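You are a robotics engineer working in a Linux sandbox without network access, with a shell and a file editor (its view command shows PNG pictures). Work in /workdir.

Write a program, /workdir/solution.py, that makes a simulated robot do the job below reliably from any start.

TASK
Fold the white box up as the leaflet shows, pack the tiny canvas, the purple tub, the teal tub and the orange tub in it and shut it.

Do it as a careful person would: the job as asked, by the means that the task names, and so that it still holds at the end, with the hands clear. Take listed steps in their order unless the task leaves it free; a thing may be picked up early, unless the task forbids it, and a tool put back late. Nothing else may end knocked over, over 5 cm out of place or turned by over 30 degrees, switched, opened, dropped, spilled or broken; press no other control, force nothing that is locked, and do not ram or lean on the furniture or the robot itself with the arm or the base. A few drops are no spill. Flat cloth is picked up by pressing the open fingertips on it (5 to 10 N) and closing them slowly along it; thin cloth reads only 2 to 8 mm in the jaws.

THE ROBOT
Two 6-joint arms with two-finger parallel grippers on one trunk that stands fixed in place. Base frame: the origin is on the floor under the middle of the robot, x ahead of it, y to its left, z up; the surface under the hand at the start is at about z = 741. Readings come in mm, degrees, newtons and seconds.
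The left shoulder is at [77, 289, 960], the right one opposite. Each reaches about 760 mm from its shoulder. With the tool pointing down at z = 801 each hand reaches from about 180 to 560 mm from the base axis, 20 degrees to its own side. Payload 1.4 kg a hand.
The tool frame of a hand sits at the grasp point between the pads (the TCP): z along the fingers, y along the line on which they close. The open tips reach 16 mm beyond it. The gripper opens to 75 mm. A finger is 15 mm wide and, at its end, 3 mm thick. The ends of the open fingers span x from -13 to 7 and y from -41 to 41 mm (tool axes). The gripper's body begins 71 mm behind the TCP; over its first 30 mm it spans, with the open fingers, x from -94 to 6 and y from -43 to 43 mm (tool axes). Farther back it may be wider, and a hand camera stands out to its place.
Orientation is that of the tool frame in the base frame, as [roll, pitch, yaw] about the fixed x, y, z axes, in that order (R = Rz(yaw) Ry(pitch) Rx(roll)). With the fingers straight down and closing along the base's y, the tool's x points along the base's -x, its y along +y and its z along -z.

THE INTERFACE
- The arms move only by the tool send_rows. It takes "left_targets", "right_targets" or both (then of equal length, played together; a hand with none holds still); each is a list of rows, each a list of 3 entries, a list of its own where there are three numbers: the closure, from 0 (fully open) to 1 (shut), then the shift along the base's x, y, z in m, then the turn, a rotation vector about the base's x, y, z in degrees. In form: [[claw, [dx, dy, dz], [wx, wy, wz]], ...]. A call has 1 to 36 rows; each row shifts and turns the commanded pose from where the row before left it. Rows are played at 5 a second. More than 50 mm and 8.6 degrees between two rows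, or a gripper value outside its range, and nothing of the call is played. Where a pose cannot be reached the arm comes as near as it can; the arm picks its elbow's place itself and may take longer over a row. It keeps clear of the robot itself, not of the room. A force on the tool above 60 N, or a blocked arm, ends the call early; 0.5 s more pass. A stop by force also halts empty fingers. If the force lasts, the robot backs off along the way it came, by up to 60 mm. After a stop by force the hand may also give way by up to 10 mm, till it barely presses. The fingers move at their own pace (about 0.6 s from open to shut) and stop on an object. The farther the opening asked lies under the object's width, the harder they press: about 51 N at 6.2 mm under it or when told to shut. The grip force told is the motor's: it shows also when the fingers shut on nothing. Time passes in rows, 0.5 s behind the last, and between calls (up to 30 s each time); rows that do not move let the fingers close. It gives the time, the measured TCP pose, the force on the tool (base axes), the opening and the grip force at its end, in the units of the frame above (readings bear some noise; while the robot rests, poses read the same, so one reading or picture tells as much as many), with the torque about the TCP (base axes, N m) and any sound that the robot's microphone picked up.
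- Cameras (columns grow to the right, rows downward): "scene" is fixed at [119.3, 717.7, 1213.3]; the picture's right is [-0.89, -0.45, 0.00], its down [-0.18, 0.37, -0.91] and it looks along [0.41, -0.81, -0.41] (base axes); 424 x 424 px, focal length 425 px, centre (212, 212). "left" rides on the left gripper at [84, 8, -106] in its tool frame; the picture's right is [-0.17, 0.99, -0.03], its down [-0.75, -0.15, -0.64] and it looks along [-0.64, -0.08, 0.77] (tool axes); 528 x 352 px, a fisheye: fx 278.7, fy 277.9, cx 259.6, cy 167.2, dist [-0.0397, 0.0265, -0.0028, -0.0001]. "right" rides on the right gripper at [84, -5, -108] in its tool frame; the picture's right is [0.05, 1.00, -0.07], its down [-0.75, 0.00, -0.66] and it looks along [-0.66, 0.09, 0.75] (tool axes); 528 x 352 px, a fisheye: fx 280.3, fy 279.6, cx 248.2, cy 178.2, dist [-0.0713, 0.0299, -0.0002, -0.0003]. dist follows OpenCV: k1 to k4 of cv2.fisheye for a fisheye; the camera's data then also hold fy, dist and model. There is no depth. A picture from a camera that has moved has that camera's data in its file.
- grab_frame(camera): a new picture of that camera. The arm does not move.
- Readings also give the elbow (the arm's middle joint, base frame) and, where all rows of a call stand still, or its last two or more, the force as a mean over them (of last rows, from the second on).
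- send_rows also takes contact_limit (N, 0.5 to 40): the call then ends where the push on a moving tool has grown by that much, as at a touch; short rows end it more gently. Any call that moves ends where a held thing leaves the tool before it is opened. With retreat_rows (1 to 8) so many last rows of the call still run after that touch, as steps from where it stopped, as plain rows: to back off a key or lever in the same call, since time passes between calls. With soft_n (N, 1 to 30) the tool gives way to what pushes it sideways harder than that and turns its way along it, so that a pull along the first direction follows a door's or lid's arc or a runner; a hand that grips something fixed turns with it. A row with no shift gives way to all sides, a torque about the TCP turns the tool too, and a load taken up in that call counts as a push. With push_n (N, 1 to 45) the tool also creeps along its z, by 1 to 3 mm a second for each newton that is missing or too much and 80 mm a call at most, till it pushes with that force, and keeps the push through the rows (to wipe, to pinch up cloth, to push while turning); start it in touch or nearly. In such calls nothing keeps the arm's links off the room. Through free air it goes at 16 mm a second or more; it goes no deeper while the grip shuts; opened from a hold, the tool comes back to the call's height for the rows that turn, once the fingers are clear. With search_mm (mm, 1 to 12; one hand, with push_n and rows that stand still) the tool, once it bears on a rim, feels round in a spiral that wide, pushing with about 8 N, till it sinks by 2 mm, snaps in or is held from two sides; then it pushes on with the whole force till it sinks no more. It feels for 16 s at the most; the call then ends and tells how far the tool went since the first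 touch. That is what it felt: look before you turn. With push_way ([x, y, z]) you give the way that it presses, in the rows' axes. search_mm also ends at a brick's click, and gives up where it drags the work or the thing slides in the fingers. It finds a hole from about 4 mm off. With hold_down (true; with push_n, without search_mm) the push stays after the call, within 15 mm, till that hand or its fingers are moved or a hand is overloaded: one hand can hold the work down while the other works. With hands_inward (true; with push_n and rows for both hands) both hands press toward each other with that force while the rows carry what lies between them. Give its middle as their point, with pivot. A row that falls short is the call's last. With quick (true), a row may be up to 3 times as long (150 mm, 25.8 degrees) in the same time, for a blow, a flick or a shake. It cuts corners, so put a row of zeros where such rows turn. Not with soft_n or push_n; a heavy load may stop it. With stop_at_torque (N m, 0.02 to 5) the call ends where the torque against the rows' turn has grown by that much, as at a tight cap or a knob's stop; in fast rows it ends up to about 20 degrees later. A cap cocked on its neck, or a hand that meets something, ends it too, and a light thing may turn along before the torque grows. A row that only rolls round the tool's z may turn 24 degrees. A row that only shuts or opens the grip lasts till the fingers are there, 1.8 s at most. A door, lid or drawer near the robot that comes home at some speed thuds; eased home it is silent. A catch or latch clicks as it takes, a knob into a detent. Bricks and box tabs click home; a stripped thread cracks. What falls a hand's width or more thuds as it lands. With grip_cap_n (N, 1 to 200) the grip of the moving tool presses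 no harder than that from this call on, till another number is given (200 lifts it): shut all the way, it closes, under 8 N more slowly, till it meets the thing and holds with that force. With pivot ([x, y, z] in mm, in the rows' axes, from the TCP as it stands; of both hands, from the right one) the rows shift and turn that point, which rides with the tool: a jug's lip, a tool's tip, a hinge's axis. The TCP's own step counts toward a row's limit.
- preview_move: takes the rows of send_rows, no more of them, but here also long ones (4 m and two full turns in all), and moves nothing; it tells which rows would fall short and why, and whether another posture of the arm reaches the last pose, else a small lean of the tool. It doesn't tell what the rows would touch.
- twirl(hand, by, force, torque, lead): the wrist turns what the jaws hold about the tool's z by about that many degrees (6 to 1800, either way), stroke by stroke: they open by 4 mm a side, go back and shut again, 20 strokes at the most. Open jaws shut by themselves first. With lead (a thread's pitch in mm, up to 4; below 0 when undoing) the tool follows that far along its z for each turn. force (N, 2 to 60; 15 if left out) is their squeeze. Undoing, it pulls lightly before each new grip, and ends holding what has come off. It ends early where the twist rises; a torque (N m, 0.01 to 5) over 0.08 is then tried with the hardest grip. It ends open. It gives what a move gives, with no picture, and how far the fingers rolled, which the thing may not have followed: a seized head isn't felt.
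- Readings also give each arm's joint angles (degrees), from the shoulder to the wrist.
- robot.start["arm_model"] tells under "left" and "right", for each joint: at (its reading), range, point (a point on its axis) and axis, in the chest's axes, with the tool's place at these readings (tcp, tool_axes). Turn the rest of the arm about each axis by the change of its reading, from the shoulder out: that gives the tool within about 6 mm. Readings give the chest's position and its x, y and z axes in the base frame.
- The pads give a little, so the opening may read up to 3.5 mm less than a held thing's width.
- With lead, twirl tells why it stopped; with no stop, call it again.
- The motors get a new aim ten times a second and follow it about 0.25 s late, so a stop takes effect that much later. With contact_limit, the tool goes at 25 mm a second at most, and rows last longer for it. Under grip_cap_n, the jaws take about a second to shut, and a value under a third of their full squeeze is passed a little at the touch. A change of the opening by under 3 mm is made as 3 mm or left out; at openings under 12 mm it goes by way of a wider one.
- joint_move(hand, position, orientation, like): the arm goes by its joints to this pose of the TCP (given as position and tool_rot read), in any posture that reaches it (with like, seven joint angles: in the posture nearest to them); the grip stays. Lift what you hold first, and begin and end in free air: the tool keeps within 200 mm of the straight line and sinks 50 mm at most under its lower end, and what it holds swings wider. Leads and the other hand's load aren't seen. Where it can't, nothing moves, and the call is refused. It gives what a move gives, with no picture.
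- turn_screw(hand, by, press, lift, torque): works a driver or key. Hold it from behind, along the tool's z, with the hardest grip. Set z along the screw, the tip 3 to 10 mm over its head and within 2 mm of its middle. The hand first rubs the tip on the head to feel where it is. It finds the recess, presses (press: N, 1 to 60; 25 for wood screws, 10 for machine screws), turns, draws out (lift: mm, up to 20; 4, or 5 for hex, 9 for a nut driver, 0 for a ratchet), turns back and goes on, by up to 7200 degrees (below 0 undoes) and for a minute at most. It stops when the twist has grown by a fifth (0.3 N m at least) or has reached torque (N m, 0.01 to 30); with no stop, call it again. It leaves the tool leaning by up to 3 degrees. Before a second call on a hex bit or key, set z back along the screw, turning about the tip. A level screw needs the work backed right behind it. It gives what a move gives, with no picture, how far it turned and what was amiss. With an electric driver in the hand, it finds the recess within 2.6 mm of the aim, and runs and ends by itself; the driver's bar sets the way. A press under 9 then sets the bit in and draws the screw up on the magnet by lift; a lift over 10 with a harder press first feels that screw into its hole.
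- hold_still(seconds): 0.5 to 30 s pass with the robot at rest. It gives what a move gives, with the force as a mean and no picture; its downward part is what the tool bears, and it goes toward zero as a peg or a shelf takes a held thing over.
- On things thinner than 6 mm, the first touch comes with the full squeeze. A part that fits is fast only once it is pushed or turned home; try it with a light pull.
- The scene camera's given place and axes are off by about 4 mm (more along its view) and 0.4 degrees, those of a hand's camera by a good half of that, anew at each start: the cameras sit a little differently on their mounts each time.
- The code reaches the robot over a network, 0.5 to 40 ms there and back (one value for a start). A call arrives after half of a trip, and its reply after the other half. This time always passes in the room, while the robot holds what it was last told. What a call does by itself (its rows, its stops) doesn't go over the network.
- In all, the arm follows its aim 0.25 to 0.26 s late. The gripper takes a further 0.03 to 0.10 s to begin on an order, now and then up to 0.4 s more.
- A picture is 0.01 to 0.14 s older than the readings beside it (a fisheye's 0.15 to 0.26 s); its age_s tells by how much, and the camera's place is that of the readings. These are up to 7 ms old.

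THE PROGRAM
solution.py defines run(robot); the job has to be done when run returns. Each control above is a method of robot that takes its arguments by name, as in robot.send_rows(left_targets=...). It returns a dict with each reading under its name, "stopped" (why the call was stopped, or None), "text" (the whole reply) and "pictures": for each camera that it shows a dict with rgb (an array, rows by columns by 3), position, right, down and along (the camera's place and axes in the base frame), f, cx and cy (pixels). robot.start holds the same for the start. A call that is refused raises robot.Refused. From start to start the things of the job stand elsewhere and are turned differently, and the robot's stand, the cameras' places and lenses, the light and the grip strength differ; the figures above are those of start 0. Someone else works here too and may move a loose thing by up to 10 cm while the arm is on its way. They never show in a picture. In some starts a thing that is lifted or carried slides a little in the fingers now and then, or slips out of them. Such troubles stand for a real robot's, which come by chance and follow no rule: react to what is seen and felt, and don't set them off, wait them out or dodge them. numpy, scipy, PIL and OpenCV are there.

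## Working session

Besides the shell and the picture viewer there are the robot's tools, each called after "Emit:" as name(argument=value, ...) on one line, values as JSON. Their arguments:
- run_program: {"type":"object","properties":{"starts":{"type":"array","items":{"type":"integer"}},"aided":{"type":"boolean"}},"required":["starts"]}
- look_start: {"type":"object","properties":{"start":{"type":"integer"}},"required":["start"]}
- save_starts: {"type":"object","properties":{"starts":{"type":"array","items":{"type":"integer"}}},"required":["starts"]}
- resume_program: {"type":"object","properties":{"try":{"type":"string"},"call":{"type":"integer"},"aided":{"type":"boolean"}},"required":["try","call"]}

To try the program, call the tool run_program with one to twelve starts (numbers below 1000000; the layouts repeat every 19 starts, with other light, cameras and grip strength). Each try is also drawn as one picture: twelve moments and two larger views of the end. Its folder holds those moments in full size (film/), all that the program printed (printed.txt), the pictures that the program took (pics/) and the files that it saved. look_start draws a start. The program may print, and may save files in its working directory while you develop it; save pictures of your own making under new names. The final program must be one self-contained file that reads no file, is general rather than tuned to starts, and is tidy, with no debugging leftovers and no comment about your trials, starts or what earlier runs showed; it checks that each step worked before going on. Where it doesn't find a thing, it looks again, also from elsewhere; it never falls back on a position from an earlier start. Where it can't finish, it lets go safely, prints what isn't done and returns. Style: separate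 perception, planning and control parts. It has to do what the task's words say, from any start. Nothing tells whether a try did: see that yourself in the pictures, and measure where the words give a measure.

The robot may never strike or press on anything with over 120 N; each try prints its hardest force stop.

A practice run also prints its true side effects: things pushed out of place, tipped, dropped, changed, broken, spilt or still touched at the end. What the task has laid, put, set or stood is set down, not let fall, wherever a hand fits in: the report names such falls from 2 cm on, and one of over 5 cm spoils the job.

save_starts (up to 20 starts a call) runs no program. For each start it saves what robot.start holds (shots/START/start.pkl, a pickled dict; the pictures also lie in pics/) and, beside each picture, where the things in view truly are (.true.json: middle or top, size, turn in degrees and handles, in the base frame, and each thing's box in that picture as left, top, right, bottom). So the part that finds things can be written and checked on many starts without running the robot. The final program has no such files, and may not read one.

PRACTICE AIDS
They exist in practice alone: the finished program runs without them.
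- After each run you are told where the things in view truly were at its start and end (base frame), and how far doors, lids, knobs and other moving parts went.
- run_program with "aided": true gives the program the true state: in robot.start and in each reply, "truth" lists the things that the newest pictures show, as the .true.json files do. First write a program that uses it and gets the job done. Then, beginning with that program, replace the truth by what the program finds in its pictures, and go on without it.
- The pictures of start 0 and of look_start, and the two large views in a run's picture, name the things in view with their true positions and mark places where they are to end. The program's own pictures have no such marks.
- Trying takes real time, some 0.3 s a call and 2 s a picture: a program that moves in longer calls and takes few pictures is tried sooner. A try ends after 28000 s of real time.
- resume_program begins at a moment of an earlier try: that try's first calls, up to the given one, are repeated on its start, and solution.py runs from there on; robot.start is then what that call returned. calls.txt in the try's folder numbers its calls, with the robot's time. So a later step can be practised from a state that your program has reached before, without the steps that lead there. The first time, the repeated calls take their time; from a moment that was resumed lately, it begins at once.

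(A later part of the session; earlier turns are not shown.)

Emit:
run_program(starts=[40,41,42,43,45,49,50,52,55,56], aided=true)

```text
start 40: the program ran to its end; ended at 1262 s after 675 calls; force stops 2, the hardest at 70 N; side effects: none; picture: runs/079_start40/film.png
truly, at the start (base frame, mm): white box middle [409.0, 265.0, 750.0], turned -171.0 degrees; tiny canvas middle [602.0, -67.0, 758.0], turned -103.0 degrees; white box inside top [409.0, 264.0, 751.0], turned -171.0 degrees; purple tub middle [611.0, 159.0, 765.0], turned -58.0 degrees; teal tub middle [610.0, 218.0, 765.0], turned -6.0 degrees; orange tub middle [647.0, 41.0, 765.0], turned 143.0 degrees; white box right side middle [298.0, 248.0, 750.0], turned to -0.0 degrees (shut 90.0, open 0.0); white box right front ear middle [282.0, 354.0, 750.0], turned to -0.0 degrees (shut 90.0, open 0.0); white box front wall middle [393.0, 370.0, 750.0], turned to -0.0 degrees (shut 90.0, open 0.0); white box wall top middle [388.0, 398.0, 750.0], turned to -0.0 degrees (shut 90.0, open 0.0); white box inner wall middle [384.0, 425.0, 750.0], turned to -0.0 degrees (shut 90.0, open 0.0); white box right back ear middle [314.0, 144.0, 750.0], turned to 0.0 degrees (shut 90.0, open 0.0); white box back wall middle [424.0, 160.0, 750.0], turned to -0.0 degrees (shut 90.0, open 0.0); white box left side middle [519.0, 282.0, 750.0], turned to -0.0 degrees (shut 90.0, open 0.0); white box left front ear middle [503.0, 387.0, 750.0], turned to -0.0 degrees (shut 90.0, open 0.0); white box left back ear middle [535.0, 178.0, 750.0], turned to 0.0 degrees (shut 90.0, open 0.0)
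truly, at the end (base frame, mm): white box middle [388.0, 177.0, 750.0], turned 180.0 degrees; tiny canvas middle [419.0, 148.0, 760.0], turned -169.0 degrees; white box inside top [388.0, 176.0, 751.0], turned 180.0 degrees; purple tub middle [419.0, 210.0, 767.0], turned -72.0 degrees; teal tub middle [353.0, 210.0, 767.0], turned -48.0 degrees; orange tub middle [336.0, 139.0, 767.0], turned 123.0 degrees; white box wall top middle [388.0, 254.0, 803.0], turned to 84.4 degrees (shut 90.0, open 0.0); white box right side middle [301.0, 177.0, 777.0], turned to 89.0 degrees (shut 90.0, open 0.0); white box lid middle [387.0, 73.0, 866.0], turned to 46.9 degrees (shut 90.0, open 0.0); white box right lid wing middle [303.0, 95.0, 867.0], turned to 85.1 degrees (shut 90.0, open 0.0); white box front wall middle [388.0, 257.0, 777.0], turned to 89.5 degrees (shut 90.0, open 0.0); white box lid flap middle [387.0, 104.0, 947.0], turned to 66.7 degrees (shut 90.0, open 0.0); white box left lid wing middle [469.0, 94.0, 867.0], turned to 90.8 degrees (shut 90.0, open 0.0); white box back wall middle [387.0, 80.0, 771.0], turned to 50.3 degrees (shut 90.0, open 0.0); white box right back ear middle [328.0, 99.0, 777.0], turned to 88.9 degrees (shut 90.0, open 0.0); white box left back ear middle [446.0, 98.0, 777.0], turned to 87.2 degrees (shut 90.0, open 0.0)
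truly, parts that move: white box right side turns from 90 (shut) to 0 (open) degrees: -0 at the start, -0 to 154.6 on the way, 89 at the end; white box right front ear turns from 90 (shut) to 0 (open) degrees: -0 at the start, -35.4 to 157.4 on the way, 89.6 at the end; white box front wall turns from 90 (shut) to 0 (open) degrees: -0 at the start, -0.2 to 90.5 on the way, 89.5 at the end; white box wall top turns from 90 (shut) to 0 (open) degrees: -0 at the start, -0 to 87.8 on the way, 84.4 at the end; white box inner wall turns from 90 (shut) to 0 (open) degrees: -0 at the start, -0.4 to 121.3 on the way, 94.8 at the end; white box right back ear turns from 90 (shut) to 0 (open) degrees: 0 at the start, -36 to 164.1 on the way, 88.9 at the end; white box back wall turns from 90 (shut) to 0 (open) degrees: -0 at the start, -6.2 to 90.6 on the way, 50.3 at the end; white box left side turns from 90 (shut) to 0 (open) degrees: -0 at the start, -0 to 153.7 on the way, 89.1 at the end

start 41: the program ran to its end; ended at 508 s after 271 calls; force stops 0; side effects: none; picture: runs/079_start41/film.png
truly, at the start (base frame, mm): white box middle [322.0, -57.0, 735.0], turned -162.0 degrees; tiny canvas middle [544.0, -168.0, 742.0], turned 15.0 degrees; white box inside top [322.0, -58.0, 736.0], turned -162.0 degrees; purple tub middle [587.0, 81.0, 750.0], turned -107.0 degrees; teal tub middle [559.0, 154.0, 750.0], turned 160.0 degrees; orange tub middle [515.0, -113.0, 750.0], turned 165.0 degrees; white box inner wall middle [272.0, 98.0, 735.0], turned to -0.0 degrees (shut 90.0, open 0.0); white box wall top middle [281.0, 71.0, 735.0], turned to -0.0 degrees (shut 90.0, open 0.0); white box front wall middle [290.0, 44.0, 735.0],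 turned to -0.0 degrees (shut 90.0, open 0.0); white box left front ear middle [396.0, 79.0, 735.0], turned to -0.0 degrees (shut 90.0, open 0.0); white box right front ear middle [183.0, 11.0, 735.0], turned to -0.0 degrees (shut 90.0, open 0.0); white box left side middle [429.0, -22.0, 735.0], turned to -0.0 degrees (shut 90.0, open 0.0); white box right side middle [215.0, -91.0, 735.0], turned to -0.0 degrees (shut 90.0, open 0.0); white box right lid wing middle [288.0, -289.0, 735.0], turned to 0.0 degrees (shut 90.0, open 0.0); white box back wall middle [354.0, -157.0, 735.0], turned to -0.0 degrees (shut 90.0, open 0.0); white box lid flap middle [415.0, -348.0, 735.0], turned to 0.0 degrees (shut 90.0, open 0.0)
truly, at the end (base frame, mm): white box middle [310.0, -59.0, 735.0], turned -160.0 degrees; tiny canvas middle [531.0, -401.0, 742.0], turned -12.0 degrees; white box inside top [310.0, -61.0, 736.0], turned -160.0 degrees; purple tub middle [587.0, 81.0, 750.0], turned -107.0 degrees; teal tub middle [556.0, 221.0, 750.0], turned 73.0 degrees; orange tub middle [556.0, -303.0, 750.0], turned -23.0 degrees; white box left side middle [415.0, -21.0, 735.0], turned to 0.0 degrees (shut 90.0, open 0.0); white box left front ear middle [378.0, 79.0, 735.0], turned to 0.0 degrees (shut 90.0, open 0.0); white box left back ear middle [451.0, -120.0, 735.0], turned to 0.2 degrees (shut 90.0, open 0.0); white box front wall middle [274.0, 40.0, 735.0], turned to 0.0 degrees (shut 90.0, open 0.0); white box back wall middle [346.0, -159.0, 735.0], turned to -0.0 degrees (shut 90.0, open 0.0); white box wall top middle [264.0, 66.0, 735.0], turned to -0.0 degrees (shut 90.0, open 0.0); white box lid middle [381.0, -255.0, 735.0], turned to 0.0 degrees (shut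 90.0, open 0.0); white box lid flap middle [415.0, -346.0, 735.0], turned to 0.0 degrees (shut 90.0, open 0.0); white box inner wall middle [254.0, 93.0, 735.0], turned to -0.0 degrees (shut 90.0, open 0.0); white box right lid wing middle [286.0, -293.0, 735.0], turned to -0.0 degrees (shut 90.0, open 0.0)
truly, parts that move: white box inner wall turns from 90 (shut) to 0 (open) degrees: -0 at the start, -0 to -0 on the way, -0 at the end; white box wall top turns from 90 (shut) to 0 (open) degrees: -0 at the start, -0 to -0 on the way, -0 at the end; white box front wall turns from 90 (shut) to 0 (open) degrees: -0 at the start, -0 to -0 on the way, 0 at the end; white box left front ear turns from 90 (shut) to 0 (open) degrees: -0 at the start, -0 to -0 on the way, 0 at the end; white box right front ear turns from 90 (shut) to 0 (open) degrees: -0 at the start, -0 to -0 on the way, 0 at the end; white box left side turns from 90 (shut) to 0 (open) degrees: -0 at the start, -0 to 1.3 on the way, 0 at the end; white box right side turns from 90 (shut) to 0 (open) degrees: -0 at the start, -0 to -0 on the way, 0 at the end; white box right lid wing turns from 90 (shut) to 0 (open) degrees: 0 at the start, 0 to 0 on the way, -0 at the end

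start 42: the program ran to its end; ended at 1089 s after 650 calls; force stops 0; side effects: none; picture: runs/079_start42/film.png
truly, at the start (base frame, mm): white box middle [393.0, 187.0, 742.0], turned -146.0 degrees; tiny canvas middle [573.0, -70.0, 751.0], turned -168.0 degrees; white box inside top [393.0, 186.0, 743.0], turned -146.0 degrees; purple tub middle [584.0, 173.0, 756.0], turned -88.0 degrees; teal tub middle [567.0, -187.0, 755.0], turned 27.0 degrees; orange tub middle [576.0, 95.0, 757.0], turned 100.0 degrees; white box front wall middle [333.0, 274.0, 742.0], turned to -0.0 degrees (shut 90.0, open 0.0); white box wall top middle [317.0, 298.0, 742.0], turned to -0.0 degrees (shut 90.0, open 0.0); white box inner wall middle [301.0, 321.0, 742.0], turned to -0.0 degrees (shut 90.0, open 0.0); white box left front ear middle [425.0, 338.0, 742.0], turned to 0.0 degrees (shut 90.0, open 0.0); white box left side middle [485.0, 250.0, 742.0], turned to -0.0 degrees (shut 90.0, open 0.0); white box right front ear middle [240.0, 212.0, 742.0], turned to -0.0 degrees (shut 90.0, open 0.0); white box right side middle [300.0, 124.0, 742.0], turned to -0.0 degrees (shut 90.0, open 0.0); white box back wall middle [452.0, 100.0, 742.0], turned to -0.0 degrees (shut 90.0, open 0.0); white box left back ear middle [544.0, 163.0, 742.0], turned to -0.0 degrees (shut 90.0, open 0.0); white box right lid wing middle [427.0, -46.0, 742.0], turned to 0.0 degrees (shut 90.0, open 0.0)
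truly, at the end (base frame, mm): white box wall top middle [382.0, 166.0, 794.0], turned to 83.9 degrees (shut 90.0, open 0.0); white box front wall middle [382.0, 168.0, 768.0], turned to 89.5 degrees (shut 90.0, open 0.0); white box inner wall middle [382.0, 163.0, 768.0], turned to 95.2 degrees (shut 90.0, open 0.0); white box back wall middle [377.0, 9.0, 768.0], turned to 90.0 degrees (shut 90.0, open 0.0); white box lid middle [379.0, 85.0, 791.0], turned to 92.3 degrees (shut 90.0, open 0.0); white box right side middle [293.0, 91.0, 768.0], turned to 89.4 degrees (shut 90.0, open 0.0); white box left side middle [466.0, 86.0, 768.0], turned to 89.4 degrees (shut 90.0, open 0.0); leaflet middle [796.0, 29.0, 873.0], turned -83.0 degrees
truly, parts that move: white box front wall turns from 90 (shut) to 0 (open) degrees: -0 at the start, -0.6 to 90.5 on the way, 89.5 at the end; white box wall top turns from 90 (shut) to 0 (open) degrees: -0 at the start, -0.1 to 88.4 on the way, 83.9 at the end; white box inner wall turns from 90 (shut) to 0 (open) degrees: -0 at the start, -0 to 130.6 on the way, 95.2 at the end; white box left front ear turns from 90 (shut) to 0 (open) degrees: 0 at the start, -37.1 to 152.8 on the way, 89.6 at the end; white box left side turns from 90 (shut) to 0 (open) degrees: -0 at the start, -0 to 155.1 on the way, 89.4 at the end; white box right front ear turns from 90 (shut) to 0 (open) degrees: -0 at the start, -27.5 to 158 on the way, 89.6 at the end; white box right side turns from 90 (shut) to 0 (open) degrees: -0 at the start, -0 to 152.9 on the way, 89.4 at the end; white box back wall turns from 90 (shut) to 0 (open) degrees: -0 at the start, -2.1 to 90.6 on the way, 90 at the end

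start 43: the program ran to its end; ended at 1374 s after 843 calls; force stops 0; side effects: none; picture: runs/079_start43/film.png
truly, at the start (base frame, mm): white box middle [395.0, 99.0, 734.0], turned -165.0 degrees; tiny canvas middle [591.0, -111.0, 743.0], turned -126.0 degrees; white box inside top [395.0, 97.0, 735.0], turned -165.0 degrees; purple tub middle [626.0, 175.0, 749.0], turned 56.0 degrees; teal tub middle [604.0, 59.0, 749.0], turned 13.0 degrees; orange tub middle [513.0, 269.0, 749.0], turned -127.0 degrees; white box wall top middle [360.0, 228.0, 734.0], turned to -0.0 degrees (shut 90.0, open 0.0); white box inner wall middle [353.0, 255.0, 734.0], turned to -0.0 degrees (shut 90.0, open 0.0); white box front wall middle [368.0, 201.0, 734.0], turned to -0.0 degrees (shut 90.0, open 0.0); white box right lid wing middle [350.0, -132.0, 734.0], turned to 0.0 degrees (shut 90.0, open 0.0); white box right back ear middle [314.0, -32.0, 734.0], turned to 0.0 degrees (shut 90.0, open 0.0); white box right front ear middle [259.0, 173.0, 734.0], turned to -0.0 degrees (shut 90.0, open 0.0); white box lid middle [448.0, -102.0, 734.0], turned to -0.0 degrees (shut 90.0, open 0.0); white box back wall middle [422.0, -3.0, 734.0], turned to -0.0 degrees (shut 90.0, open 0.0); white box left front ear middle [475.0, 230.0, 734.0], turned to -0.0 degrees (shut 90.0, open 0.0); white box right side middle [286.0, 70.0, 734.0], turned to -0.0 degrees (shut 90.0, open 0.0)
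truly, at the end (base frame, mm): white box wall top middle [375.0, 163.0, 786.0], turned to 83.0 degrees (shut 90.0, open 0.0); white box back wall middle [381.0, 5.0, 760.0], turned to 87.8 degrees (shut 90.0, open 0.0); white box front wall middle [375.0, 165.0, 760.0], turned to 89.5 degrees (shut 90.0, open 0.0); white box inner wall middle [376.0, 160.0, 761.0], turned to 96.2 degrees (shut 90.0, open 0.0); white box lid middle [378.0, 80.0, 783.0], turned to 94.5 degrees (shut 90.0, open 0.0); white box right lid wing middle [296.0, 80.0, 762.0], turned to 89.7 degrees (shut 90.0, open 0.0); white box right side middle [292.0, 82.0, 760.0], turned to 89.6 degrees (shut 90.0, open 0.0); white box left side middle [464.0, 89.0, 760.0], turned to 89.6 degrees (shut 90.0, open 0.0); leaflet middle [801.0, -84.0, 865.0], turned -87.0 degrees
truly, parts that move: white box wall top turns from 90 (shut) to 0 (open) degrees: -0 at the start, -0.6 to 88.6 on the way, 83 at the end; white box inner wall turns from 90 (shut) to 0 (open) degrees: -0 at the start, -0.1 to 135.1 on the way, 96.2 at the end; white box front wall turns from 90 (shut) to 0 (open) degrees: -0 at the start, -0.7 to 90.5 on the way, 89.5 at the end; white box right lid wing turns from 90 (shut) to 0 (open) degrees: 0 at the start, 0 to 161.9 on the way, 89.7 at the end; white box right back ear turns from 90 (shut) to 0 (open) degrees: 0 at the start, -29.5 to 164.3 on the way, 89.5 at the end; white box right front ear turns from 90 (shut) to 0 (open) degrees: -0 at the start, -28.9 to 158.6 on the way, 89.6 at the end; white box lid turns from 90 (shut) to 0 (open) degrees: -0 at the start, -51 to 94.5 on the way, 94.5 at the end; white box back wall turns from 90 (shut) to 0 (open) degrees: -0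 at the start, -5.7 to 90.6 on the way, 87.8 at the end

start 45: the program ran to its end; ended at 296 s after 163 calls; force stops 0; side effects: none; picture: runs/079_start45/film.png
truly, at the start (base frame, mm): white box middle [257.0, -149.0, 743.0], turned 143.0 degrees; tiny canvas middle [497.0, -185.0, 751.0], turned 129.0 degrees; white box inside top [257.0, -150.0, 744.0], turned 143.0 degrees; purple tub middle [473.0, 0.0, 756.0], turned -131.0 degrees; teal tub middle [590.0, 111.0, 756.0], turned -110.0 degrees; orange tub middle [528.0, 29.0, 756.0], turned -56.0 degrees; white box left side middle [347.0, -217.0, 743.0], turned to -0.0 degrees (shut 90.0, open 0.0); white box front wall middle [321.0, -65.0, 743.0], turned to -0.0 degrees (shut 90.0, open 0.0); white box back wall middle [194.0, -234.0, 743.0], turned to -0.0 degrees (shut 90.0, open 0.0); white box left front ear middle [411.0, -132.0, 743.0], turned to -0.0 degrees (shut 90.0, open 0.0); white box wall top middle [338.0, -42.0, 743.0], turned to -0.0 degrees (shut 90.0, open 0.0); white box left back ear middle [283.0, -300.0, 743.0], turned to 0.0 degrees (shut 90.0, open 0.0); white box right side middle [168.0, -82.0, 743.0], turned to -0.0 degrees (shut 90.0, open 0.0); white box inner wall middle [355.0, -20.0, 743.0], turned to -0.0 degrees (shut 90.0, open 0.0); white box right front ear middle [233.0, 3.0, 743.0], turned to -0.0 degrees (shut 90.0, open 0.0); white box lid middle [132.0, -315.0, 743.0], turned to -0.0 degrees (shut 90.0, open 0.0)
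truly, at the end (base frame, mm): white box middle [257.0, -149.0, 743.0], turned 143.0 degrees; tiny canvas middle [497.0, -185.0, 751.0], turned 129.0 degrees; purple tub middle [473.0, 0.0, 756.0], turned -131.0 degrees; teal tub middle [590.0, 111.0, 756.0], turned -110.0 degrees; orange tub middle [528.0, 29.0, 756.0], turned -56.0 degrees; leaflet middle [714.0, -222.0, 874.0], turned -99.0 degrees; white box left side middle [347.0, -217.0, 743.0], turned to -0.0 degrees (shut 90.0, open 0.0); white box left front ear middle [411.0, -132.0, 743.0], turned to -0.0 degrees (shut 90.0, open 0.0); white box left back ear middle [283.0, -300.0, 743.0], turned to 0.0 degrees (shut 90.0, open 0.0); white box left lid wing middle [212.0, -380.0, 743.0], turned to 0.0 degrees (shut 90.0, open 0.0); white box right front ear middle [233.0, 3.0, 743.0], turned to -0.0 degrees (shut 90.0, open 0.0); white box inner wall middle [355.0, -20.0, 743.0], turned to -0.0 degrees (shut 90.0, open 0.0)
truly, parts that move: white box left side turns from 90 (shut) to 0 (open) degrees: -0 at the start, -0 to -0 on the way, -0 at the end; white box front wall turns from 90 (shut) to 0 (open) degrees: -0 at the start, -0 to -0 on the way, -0 at the end; white box back wall turns from 90 (shut) to 0 (open) degrees: -0 at the start, -0 to -0 on the way, -0 at the end; white box left front ear turns from 90 (shut) to 0 (open) degrees: -0 at the start, -0 to -0 on the way, -0 at the end; white box wall top turns from 90 (shut) to 0 (open) degrees: -0 at the start, -0 to -0 on the way, -0 at the end; white box left back ear turns from 90 (shut) to 0 (open) degrees: 0 at the start, 0 to 0 on the way, 0 at the end; white box right side turns from 90 (shut) to 0 (open) degrees: -0 at the start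, -0 to -0 on the way, -0 at the end; white box inner wall turns from 90 (shut) to 0 (open) degrees: -0 at the start, -0 to -0 on the way, -0 at the end

start 49: the program ran to its end; ended at 1013 s after 600 calls; force stops 0; side effects: none; picture: runs/079_start49/film.png
truly, at the start (base frame, mm): white box middle [379.0, 136.0, 748.0], turned -178.0 degrees; tiny canvas middle [520.0, -329.0, 756.0], turned -7.0 degrees; white box inside top [380.0, 135.0, 749.0], turned -178.0 degrees; purple tub middle [561.0, 151.0, 763.0], turned 79.0 degrees; teal tub middle [564.0, -135.0, 763.0], turned 59.0 degrees; orange tub middle [572.0, 44.0, 763.0], turned -57.0 degrees; white box right side middle [267.0, 133.0, 748.0], turned to -0.0 degrees (shut 90.0, open 0.0); white box right lid wing middle [283.0, -78.0, 748.0], turned to 0.0 degrees (shut 90.0, open 0.0); white box lid flap middle [388.0, -170.0, 748.0], turned to 0.0 degrees (shut 90.0, open 0.0); white box lid middle [385.0, -72.0, 748.0], turned to 0.0 degrees (shut 90.0, open 0.0); white box right front ear middle [265.0, 239.0, 748.0], turned to -0.0 degrees (shut 90.0, open 0.0); white box right back ear middle [271.0, 28.0, 748.0], turned to 0.0 degrees (shut 90.0, open 0.0); white box front wall middle [376.0, 242.0, 748.0], turned to -0.0 degrees (shut 90.0, open 0.0); white box back wall middle [382.0, 30.0, 748.0], turned to -0.0 degrees (shut 90.0, open 0.0); white box wall top middle [376.0, 270.0, 748.0], turned to -0.0 degrees (shut 90.0, open 0.0); white box inner wall middle [375.0, 298.0, 748.0], turned to -0.0 degrees (shut 90.0, open 0.0)
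truly, at the end (base frame, mm): white box wall top middle [370.0, 151.0, 800.0], turned to 85.3 degrees (shut 90.0, open 0.0); white box back wall middle [369.0, -6.0, 774.0], turned to 89.9 degrees (shut 90.0, open 0.0); white box front wall middle [370.0, 153.0, 774.0], turned to 89.5 degrees (shut 90.0, open 0.0); white box inner wall middle [370.0, 148.0, 775.0], turned to 93.9 degrees (shut 90.0, open 0.0); white box lid middle [369.0, 70.0, 797.0], turned to 92.4 degrees (shut 90.0, open 0.0); white box right lid wing middle [287.0, 73.0, 777.0], turned to 90.3 degrees (shut 90.0, open 0.0); white box left side middle [455.0, 73.0, 774.0], turned to 89.4 degrees (shut 90.0, open 0.0); white box right side middle [283.0, 74.0, 774.0], turned to 89.4 degrees (shut 90.0, open 0.0); leaflet middle [790.0, -18.0, 880.0], turned -84.0 degrees
truly, parts that move: white box right side turns from 90 (shut) to 0 (open) degrees: -0 at the start, -0 to 153.6 on the way, 89.4 at the end; white box right lid wing turns from 90 (shut) to 0 (open) degrees: 0 at the start, 0 to 165.3 on the way, 90.3 at the end; white box lid flap turns from 90 (shut) to 0 (open) degrees: 0 at the start, 0 to 117.9 on the way, 87.9 at the end; white box lid turns from 90 (shut) to 0 (open) degrees: 0 at the start, -51.3 to 92.4 on the way, 92.4 at the end; white box right front ear turns from 90 (shut) to 0 (open) degrees: -0 at the start, -30.3 to 157.8 on the way, 89.6 at the end; white box right back ear turns from 90 (shut) to 0 (open) degrees: 0 at the start, -30.9 to 164.8 on the way, 89.6 at the end; white box front wall turns from 90 (shut) to 0 (open) degrees: -0 at the start, -0.5 to 90.5 on the way, 89.5 at the end; white box back wall turns from 90 (shut) to 0 (open) degrees: -0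 at the start, -2 to 90.5 on the way, 89.9 at the end

start 50: the program ran to its end; ended at 1138 s after 670 calls; force stops 0; side effects: none; picture: runs/079_start50/film.png
truly, at the start (base frame, mm): white box middle [273.0, -55.0, 746.0], turned 167.0 degrees; tiny canvas middle [407.0, -257.0, 754.0], turned 60.0 degrees; white box inside top [273.0, -57.0, 747.0], turned 167.0 degrees; purple tub middle [446.0, -151.0, 761.0], turned -132.0 degrees; teal tub middle [502.0, -16.0, 761.0], turned 165.0 degrees; orange tub middle [475.0, 193.0, 761.0], turned 157.0 degrees; white box inner wall middle [310.0, 103.0, 746.0], turned to -0.0 degrees (shut 90.0, open 0.0); white box wall top middle [303.0, 75.0, 746.0], turned to -0.0 degrees (shut 90.0, open 0.0); white box front wall middle [297.0, 48.0, 746.0], turned to -0.0 degrees (shut 90.0, open 0.0); white box left front ear middle [406.0, 23.0, 746.0], turned to -0.0 degrees (shut 90.0, open 0.0); white box back wall middle [250.0, -158.0, 746.0], turned to -0.0 degrees (shut 90.0, open 0.0); white box right front ear middle [188.0, 73.0, 746.0], turned to -0.0 degrees (shut 90.0, open 0.0); white box left back ear middle [359.0, -183.0, 746.0], turned to 0.0 degrees (shut 90.0, open 0.0); white box lid middle [227.0, -258.0, 746.0], turned to 0.0 degrees (shut 90.0, open 0.0); white box left lid wing middle [327.0, -284.0, 746.0], turned to 0.0 degrees (shut 90.0, open 0.0); white box left side middle [383.0, -80.0, 746.0], turned to -0.0 degrees (shut 90.0, open 0.0)
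truly, at the end (base frame, mm): white box wall top middle [348.0, 162.0, 798.0], turned to 83.9 degrees (shut 90.0, open 0.0); white box front wall middle [348.0, 165.0, 772.0], turned to 89.5 degrees (shut 90.0, open 0.0); white box back wall middle [349.0, 4.0, 772.0], turned to 87.7 degrees (shut 90.0, open 0.0); white box lid flap middle [348.0, 156.0, 777.0], turned to 87.7 degrees (shut 90.0, open 0.0); white box inner wall middle [348.0, 160.0, 773.0], turned to 95.3 degrees (shut 90.0, open 0.0); white box lid middle [348.0, 79.0, 798.0], turned to 92.1 degrees (shut 90.0, open 0.0); white box right lid wing middle [266.0, 82.0, 778.0], turned to 90.1 degrees (shut 90.0, open 0.0); white box left side middle [435.0, 85.0, 772.0], turned to 89.4 degrees (shut 90.0, open 0.0); white box right side middle [262.0, 84.0, 772.0], turned to 89.4 degrees (shut 90.0, open 0.0); leaflet middle [676.0, -98.0, 878.0], turned -95.0 degrees
truly, parts that move: white box inner wall turns from 90 (shut) to 0 (open) degrees: -0 at the start, -0.1 to 132.1 on the way, 95.3 at the end; white box wall top turns from 90 (shut) to 0 (open) degrees: -0 at the start, -0 to 88.2 on the way, 83.9 at the end; white box front wall turns from 90 (shut) to 0 (open) degrees: -0 at the start, -1.7 to 90.5 on the way, 89.5 at the end; white box left front ear turns from 90 (shut) to 0 (open) degrees: -0 at the start, -34.3 to 151.2 on the way, 89.6 at the end; white box back wall turns from 90 (shut) to 0 (open) degrees: -0 at the start, -0.7 to 90.6 on the way, 87.7 at the end; white box right front ear turns from 90 (shut) to 0 (open) degrees: -0 at the start, -27.5 to 157.8 on the way, 89.6 at the end; white box left back ear turns from 90 (shut) to 0 (open) degrees: 0 at the start, -34.8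 to 151.1 on the way, 90.1 at the end; white box lid turns from 90 (shut) to 0 (open) degrees: 0 at the start, -51.2 to 92.1 on the way, 92.1 at the end

start 52: the program ran to its end; ended at 1083 s after 645 calls; force stops 0; side effects: none; picture: runs/079_start52/film.png
truly, at the start (base frame, mm): white box middle [350.0, 135.0, 749.0], turned 168.0 degrees; tiny canvas middle [433.0, -238.0, 757.0], turned -144.0 degrees; white box inside top [350.0, 134.0, 750.0], turned 168.0 degrees; purple tub middle [458.0, -75.0, 764.0], turned 113.0 degrees; teal tub middle [520.0, 38.0, 764.0], turned -88.0 degrees; orange tub middle [524.0, 120.0, 764.0], turned 96.0 degrees; white box lid middle [306.0, -68.0, 749.0], turned to 0.0 degrees (shut 90.0, open 0.0); white box right lid wing middle [204.0, -49.0, 749.0], turned to 0.0 degrees (shut 90.0, open 0.0); white box right side middle [241.0, 159.0, 749.0], turned to -0.0 degrees (shut 90.0, open 0.0); white box lid flap middle [284.0, -164.0, 749.0], turned to 0.0 degrees (shut 90.0, open 0.0); white box back wall middle [328.0, 32.0, 749.0], turned to -0.0 degrees (shut 90.0, open 0.0); white box front wall middle [373.0, 238.0, 749.0], turned to -0.0 degrees (shut 90.0, open 0.0); white box right front ear middle [264.0, 263.0, 749.0], turned to -0.0 degrees (shut 90.0, open 0.0); white box right back ear middle [219.0, 56.0, 749.0], turned to 0.0 degrees (shut 90.0, open 0.0); white box left lid wing middle [405.0, -94.0, 749.0], turned to 0.0 degrees (shut 90.0, open 0.0); white box wall top middle [379.0, 266.0, 749.0], turned to -0.0 degrees (shut 90.0, open 0.0)
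truly, at the end (base frame, mm): white box wall top middle [370.0, 156.0, 802.0], turned to 83.4 degrees (shut 90.0, open 0.0); white box back wall middle [377.0, -2.0, 775.0], turned to 87.7 degrees (shut 90.0, open 0.0); white box front wall middle [370.0, 159.0, 775.0], turned to 89.5 degrees (shut 90.0, open 0.0); white box inner wall middle [370.0, 154.0, 776.0], turned to 95.8 degrees (shut 90.0, open 0.0); white box lid flap middle [370.0, 150.0, 779.0], turned to 87.4 degrees (shut 90.0, open 0.0); white box lid middle [374.0, 73.0, 801.0], turned to 92.5 degrees (shut 90.0, open 0.0); white box right lid wing middle [291.0, 73.0, 781.0], turned to 90.0 degrees (shut 90.0, open 0.0); white box right side middle [287.0, 75.0, 775.0], turned to 89.4 degrees (shut 90.0, open 0.0); white box left side middle [460.0, 83.0, 775.0], turned to 89.4 degrees (shut 90.0, open 0.0); leaflet middle [683.0, -101.0, 881.0], turned -100.0 degrees
truly, parts that move: white box lid turns from 90 (shut) to 0 (open) degrees: 0 at the start, -50 to 92.6 on the way, 92.5 at the end; white box right lid wing turns from 90 (shut) to 0 (open) degrees: 0 at the start, 0 to 163.5 on the way, 90 at the end; white box right side turns from 90 (shut) to 0 (open) degrees: -0 at the start, -0 to 155.7 on the way, 89.4 at the end; white box lid flap turns from 90 (shut) to 0 (open) degrees: 0 at the start, 0 to 119.5 on the way, 87.4 at the end; white box back wall turns from 90 (shut) to 0 (open) degrees: -0 at the start, -0.5 to 90.5 on the way, 87.7 at the end; white box front wall turns from 90 (shut) to 0 (open) degrees: -0 at the start, -0.1 to 90.5 on the way, 89.5 at the end; white box right front ear turns from 90 (shut) to 0 (open) degrees: -0 at the start, -37.1 to 158 on the way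, 89.6 at the end; white box right back ear turns from 90 (shut) to 0 (open) degrees: 0 at the start, -37.6 to 164 on the way, 89.5 at the end

start 55: the program ran to its end; ended at 1200 s after 726 calls; force stops 0; side effects: none; picture: runs/079_start55/film.png
truly, at the start (base frame, mm): white box middle [394.0, 122.0, 738.0], turned -168.0 degrees; tiny canvas middle [579.0, -180.0, 745.0], turned -136.0 degrees; white box inside top [394.0, 121.0, 739.0], turned -168.0 degrees; purple tub middle [600.0, -79.0, 752.0], turned 132.0 degrees; teal tub middle [607.0, 5.0, 752.0], turned 87.0 degrees; orange tub middle [616.0, 168.0, 752.0], turned -83.0 degrees; white box right side middle [284.0, 98.0, 738.0], turned to -0.0 degrees (shut 90.0, open 0.0); white box right front ear middle [262.0, 202.0, 738.0], turned to -0.0 degrees (shut 90.0, open 0.0); white box right back ear middle [307.0, -4.0, 738.0], turned to 0.0 degrees (shut 90.0, open 0.0); white box front wall middle [371.0, 225.0, 738.0], turned to -0.0 degrees (shut 90.0, open 0.0); white box back wall middle [416.0, 19.0, 738.0], turned to -0.0 degrees (shut 90.0, open 0.0); white box wall top middle [365.0, 253.0, 738.0], turned to -0.0 degrees (shut 90.0, open 0.0); white box inner wall middle [359.0, 280.0, 738.0], turned to -0.0 degrees (shut 90.0, open 0.0); white box left side middle [503.0, 146.0, 738.0], turned to -0.0 degrees (shut 90.0, open 0.0); white box left front ear middle [480.0, 250.0, 738.0], turned to -0.0 degrees (shut 90.0, open 0.0); white box right lid wing middle [338.0, -106.0, 738.0], turned to 0.0 degrees (shut 90.0, open 0.0)
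truly, at the end (base frame, mm): white box wall top middle [359.0, 161.0, 790.0], turned to 85.1 degrees (shut 90.0, open 0.0); white box front wall middle [359.0, 163.0, 764.0], turned to 89.5 degrees (shut 90.0, open 0.0); white box back wall middle [372.0, 3.0, 764.0], turned to 87.6 degrees (shut 90.0, open 0.0); white box lid flap middle [360.0, 155.0, 770.0], turned to 88.3 degrees (shut 90.0, open 0.0); white box lid middle [366.0, 78.0, 791.0], turned to 91.4 degrees (shut 90.0, open 0.0); white box right lid wing middle [282.0, 75.0, 770.0], turned to 88.0 degrees (shut 90.0, open 0.0); white box left side middle [451.0, 90.0, 764.0], turned to 89.5 degrees (shut 90.0, open 0.0); white box right side middle [279.0, 77.0, 764.0], turned to 89.5 degrees (shut 90.0, open 0.0); leaflet middle [777.0, -110.0, 869.0], turned -89.0 degrees
truly, parts that move: white box right side turns from 90 (shut) to 0 (open) degrees: -0 at the start, -0 to 154.4 on the way, 89.5 at the end; white box right front ear turns from 90 (shut) to 0 (open) degrees: -0 at the start, -31.4 to 156.9 on the way, 89.6 at the end; white box right back ear turns from 90 (shut) to 0 (open) degrees: 0 at the start, -31.8 to 164.6 on the way, 89.5 at the end; white box front wall turns from 90 (shut) to 0 (open) degrees: -0 at the start, -0.3 to 90.5 on the way, 89.5 at the end; white box back wall turns from 90 (shut) to 0 (open) degrees: -0 at the start, -1.7 to 90.6 on the way, 87.6 at the end; white box wall top turns from 90 (shut) to 0 (open) degrees: -0 at the start, -0 to 88.6 on the way, 85.1 at the end; white box inner wall turns from 90 (shut) to 0 (open) degrees: -0 at the start, -0.1 to 129.6 on the way, 94.1 at the end; white box left side turns from 90 (shut) to 0 (open) degrees: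 -0 at the start, -0 to 154.4 on the way, 89.5 at the end

start 56: the program ran to its end; ended at 1120 s after 687 calls; force stops 0; side effects: none; picture: runs/079_start56/film.png
truly, at the start (base frame, mm): white box middle [315.0, 19.0, 732.0], turned 176.0 degrees; tiny canvas middle [576.0, -160.0, 739.0], turned 78.0 degrees; white box inside top [315.0, 18.0, 733.0], turned 176.0 degrees; purple tub middle [505.0, -183.0, 746.0], turned 8.0 degrees; teal tub middle [545.0, 184.0, 746.0], turned -16.0 degrees; orange tub middle [508.0, -88.0, 746.0], turned 115.0 degrees; white box left lid wing middle [404.0, -198.0, 732.0], turned to 0.0 degrees (shut 90.0, open 0.0); white box lid middle [301.0, -188.0, 732.0], turned to 0.0 degrees (shut 90.0, open 0.0); white box back wall middle [308.0, -86.0, 732.0], turned to -0.0 degrees (shut 90.0, open 0.0); white box left back ear middle [420.0, -93.0, 732.0], turned to 0.0 degrees (shut 90.0, open 0.0); white box lid flap middle [295.0, -285.0, 732.0], turned to 0.0 degrees (shut 90.0, open 0.0); white box right side middle [203.0, 27.0, 732.0], turned to -0.0 degrees (shut 90.0, open 0.0); white box right front ear middle [211.0, 133.0, 732.0], turned to -0.0 degrees (shut 90.0, open 0.0); white box front wall middle [322.0, 125.0, 732.0], turned to -0.0 degrees (shut 90.0, open 0.0); white box right lid wing middle [198.0, -185.0, 732.0], turned to 0.0 degrees (shut 90.0, open 0.0); white box wall top middle [324.0, 153.0, 732.0], turned to -0.0 degrees (shut 90.0, open 0.0)
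truly, at the end (base frame, mm): white box wall top middle [380.0, 177.0, 784.0], turned to 84.3 degrees (shut 90.0, open 0.0); white box front wall middle [380.0, 179.0, 758.0], turned to 89.5 degrees (shut 90.0, open 0.0); white box inner wall middle [381.0, 174.0, 759.0], turned to 94.8 degrees (shut 90.0, open 0.0); white box lid flap middle [381.0, 170.0, 762.0], turned to 87.4 degrees (shut 90.0, open 0.0); white box back wall middle [392.0, 19.0, 758.0], turned to 87.7 degrees (shut 90.0, open 0.0); white box lid middle [386.0, 94.0, 784.0], turned to 92.5 degrees (shut 90.0, open 0.0); white box left side middle [472.0, 105.0, 758.0], turned to 89.5 degrees (shut 90.0, open 0.0); white box right side middle [300.0, 93.0, 758.0], turned to 90.2 degrees (shut 90.0, open 0.0); leaflet middle [745.0, -62.0, 864.0], turned -89.0 degrees
truly, parts that move: white box left lid wing turns from 90 (shut) to 0 (open) degrees: 0 at the start, 0 to 158.7 on the way, 90.1 at the end; white box lid turns from 90 (shut) to 0 (open) degrees: 0 at the start, -50.2 to 94.5 on the way, 92.5 at the end; white box back wall turns from 90 (shut) to 0 (open) degrees: -0 at the start, -2.8 to 90.5 on the way, 87.7 at the end; white box left back ear turns from 90 (shut) to 0 (open) degrees: 0 at the start, -18 to 152.2 on the way, 89.5 at the end; white box lid flap turns from 90 (shut) to 0 (open) degrees: 0 at the start, 0 to 131.4 on the way, 87.4 at the end; white box right side turns from 90 (shut) to 0 (open) degrees: -0 at the start, -0 to 159 on the way, 90.2 at the end; white box right front ear turns from 90 (shut) to 0 (open) degrees: -0 at the start, -35.8 to 157.8 on the way, 89.6 at the end; white box front wall turns from 90 (shut) to 0 (open) degrees: -0 at the start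, -1.8 to 90.5 on the way, 89.5 at the end
```

```bash
cd /workdir; ls; ls src dev; wc -c src/*; cat dev/F dev/PE dev/tr dev/fin dev/mk dev/rsm
```

```text
__pycache__
dev
pics
runs
shots
solution.py
src
start0
v
dev:
CAL.pkl
F
L
LL
P
PE
cal.pkl
calib0.py
cam.py
coll.py
cs.py
dr
dry.py
dry2.py
dry3.py
e1.py
e2.py
e3.py
e4.py
e5.py
e6.py
e7.py
ev.py
f.py
fin
fit0.py
g.py
h.py
k1.py
k2.py
k3.py
kin.py
l
lg
lib.py
lidev.py
m1.py
m10.py
m11.py
m12.py
m13.py
m2.py
m3.py
m4.py
m5.py
m6.py
m7.py
m8.py
m9.py
mk
mk.sh
mkdata.py
model0.py
mx
n.py
o.py
off.py
p.py
py
q1.py
rs
rsm
sh.py
sheet.py
sp.py
stub.py
sub.py
t1.py
t2.py
t3.py
t4.py
t5.py
t6.py
t7.py
t8.py
tb.py
tc
top.py
tr
x1.py
x2.py
x3.py
x4.py
x_front.py
x_lid.py
y.py
z.py

src:
a_geom.py
b_arm.py
c_box.py
d_control.py
e_sight.py
f_things.py
g_plan.py
h_layout.py
i_folds.py
j_job.py
  2517 src/a_geom.py
  8499 src/b_arm.py
  7588 src/c_box.py
  5968 src/d_control.py
 19773 src/e_sight.py
  7362 src/f_things.py
  5822 src/g_plan.py
  7433 src/h_layout.py
 10268 src/i_folds.py
 33678 src/j_job.py
108908 total
#!/bin/bash
# only the steps with mishaps or notable perception errors
./L "$@" | grep -E "^==|!!|ERR|GAVE|SEARCH|lost|TILT| #[0-9]+ \[" | sed -E 's/ e-?[0-3],-?[0-3]( |$)/\1/g; s/ +/ /g' | cut -c1-${W:-700}
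#!/bin/bash
# perception errors and catches
for d in $(ls -d ../runs/$(printf %03d $1)_start* | sort -V); do echo "${d##*start}:" $(grep -oE "[a-z]+=-?[0-9]+\([+-]([4-9]|[0-9]{2,})\)|catch[0-9]+" $d/log.txt | awk '!s[$0]++' | head -12) "|" $(grep -E "^  s[0-9]" $d/log.txt | awk '{split(substr($3,2),a,","); if (a[1]^2+a[2]^2>20) print $1":"$3}' | head -5) "|" $(tail -2 $d/log.txt | cut -c1-60); done
#!/bin/bash
# tr RUN START FROM TO
awk -v a=$3 -v b=$4 '{n=substr($1,2)+0; if(n>=a&&n<=b){$2="";$NF="";print}}' ../runs/$(printf %03d $1)_start$2/trace.txt | sed -E 's/:[0-9]+ / /; s/\.[0-9]([, ])/\1/g; s/ +/ /g' | uniq
#!/bin/bash
cd /workdir; cat src/[a-z]_*.py > solution.py; cd dev; python3 - <<'P'
import ast,re,collections
s=open('/workdir/solution.py').read(); t=ast.parse(s); names=set()
for n in ast.walk(t):
    if isinstance(n,(ast.FunctionDef,ast.ClassDef)): names.add(n.name)
    if isinstance(n,(ast.Import,ast.ImportFrom)): names|={a.asname or a.name for a in n.names}
    if isinstance(n,ast.Name) and isinstance(n.ctx,ast.Store): names.add(n.id)
    if isinstance(n,ast.Attribute) and isinstance(n.ctx,ast.Store): names.add(n.attr)
used={n.id for n in ast.walk(t) if isinstance(n,ast.Name) and isinstance(n.ctx,ast.Load)}|{n.attr for n in ast.walk(t) if isinstance(n,ast.Attribute) and isinstance(n.ctx,ast.Load)}
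print('unused',sorted(names-used-{'_','run'}),'lines',s.count('\n'),'longest',max(map(len,s.split('\n'))))
P
#!/bin/bash
cd /workdir/dev; cat ../src/[a-z]_*.py n.py "$@" > ../solution.py
#!/bin/bash
# rsm STEP "extra python" RUN:START...
step=$1; extra=$2; shift 2; echo "STATES={" > /tmp/st.py
for a in "$@"; do d=../runs/$(printf %03d ${a%:*})_start${a#*:}; t=$(grep "^$step #" $d/log.txt | head -1 | sed 's/.* t//'); echo "$t:'$(cut -d' ' -f2 $d/state_$step.txt)'," >> /tmp/st.py; echo $(basename $d) call $(cut -d' ' -f1 $d/state_$step.txt) t$t; done
echo "}; $extra" >> /tmp/st.py; ./mk y.py /tmp/st.py
```

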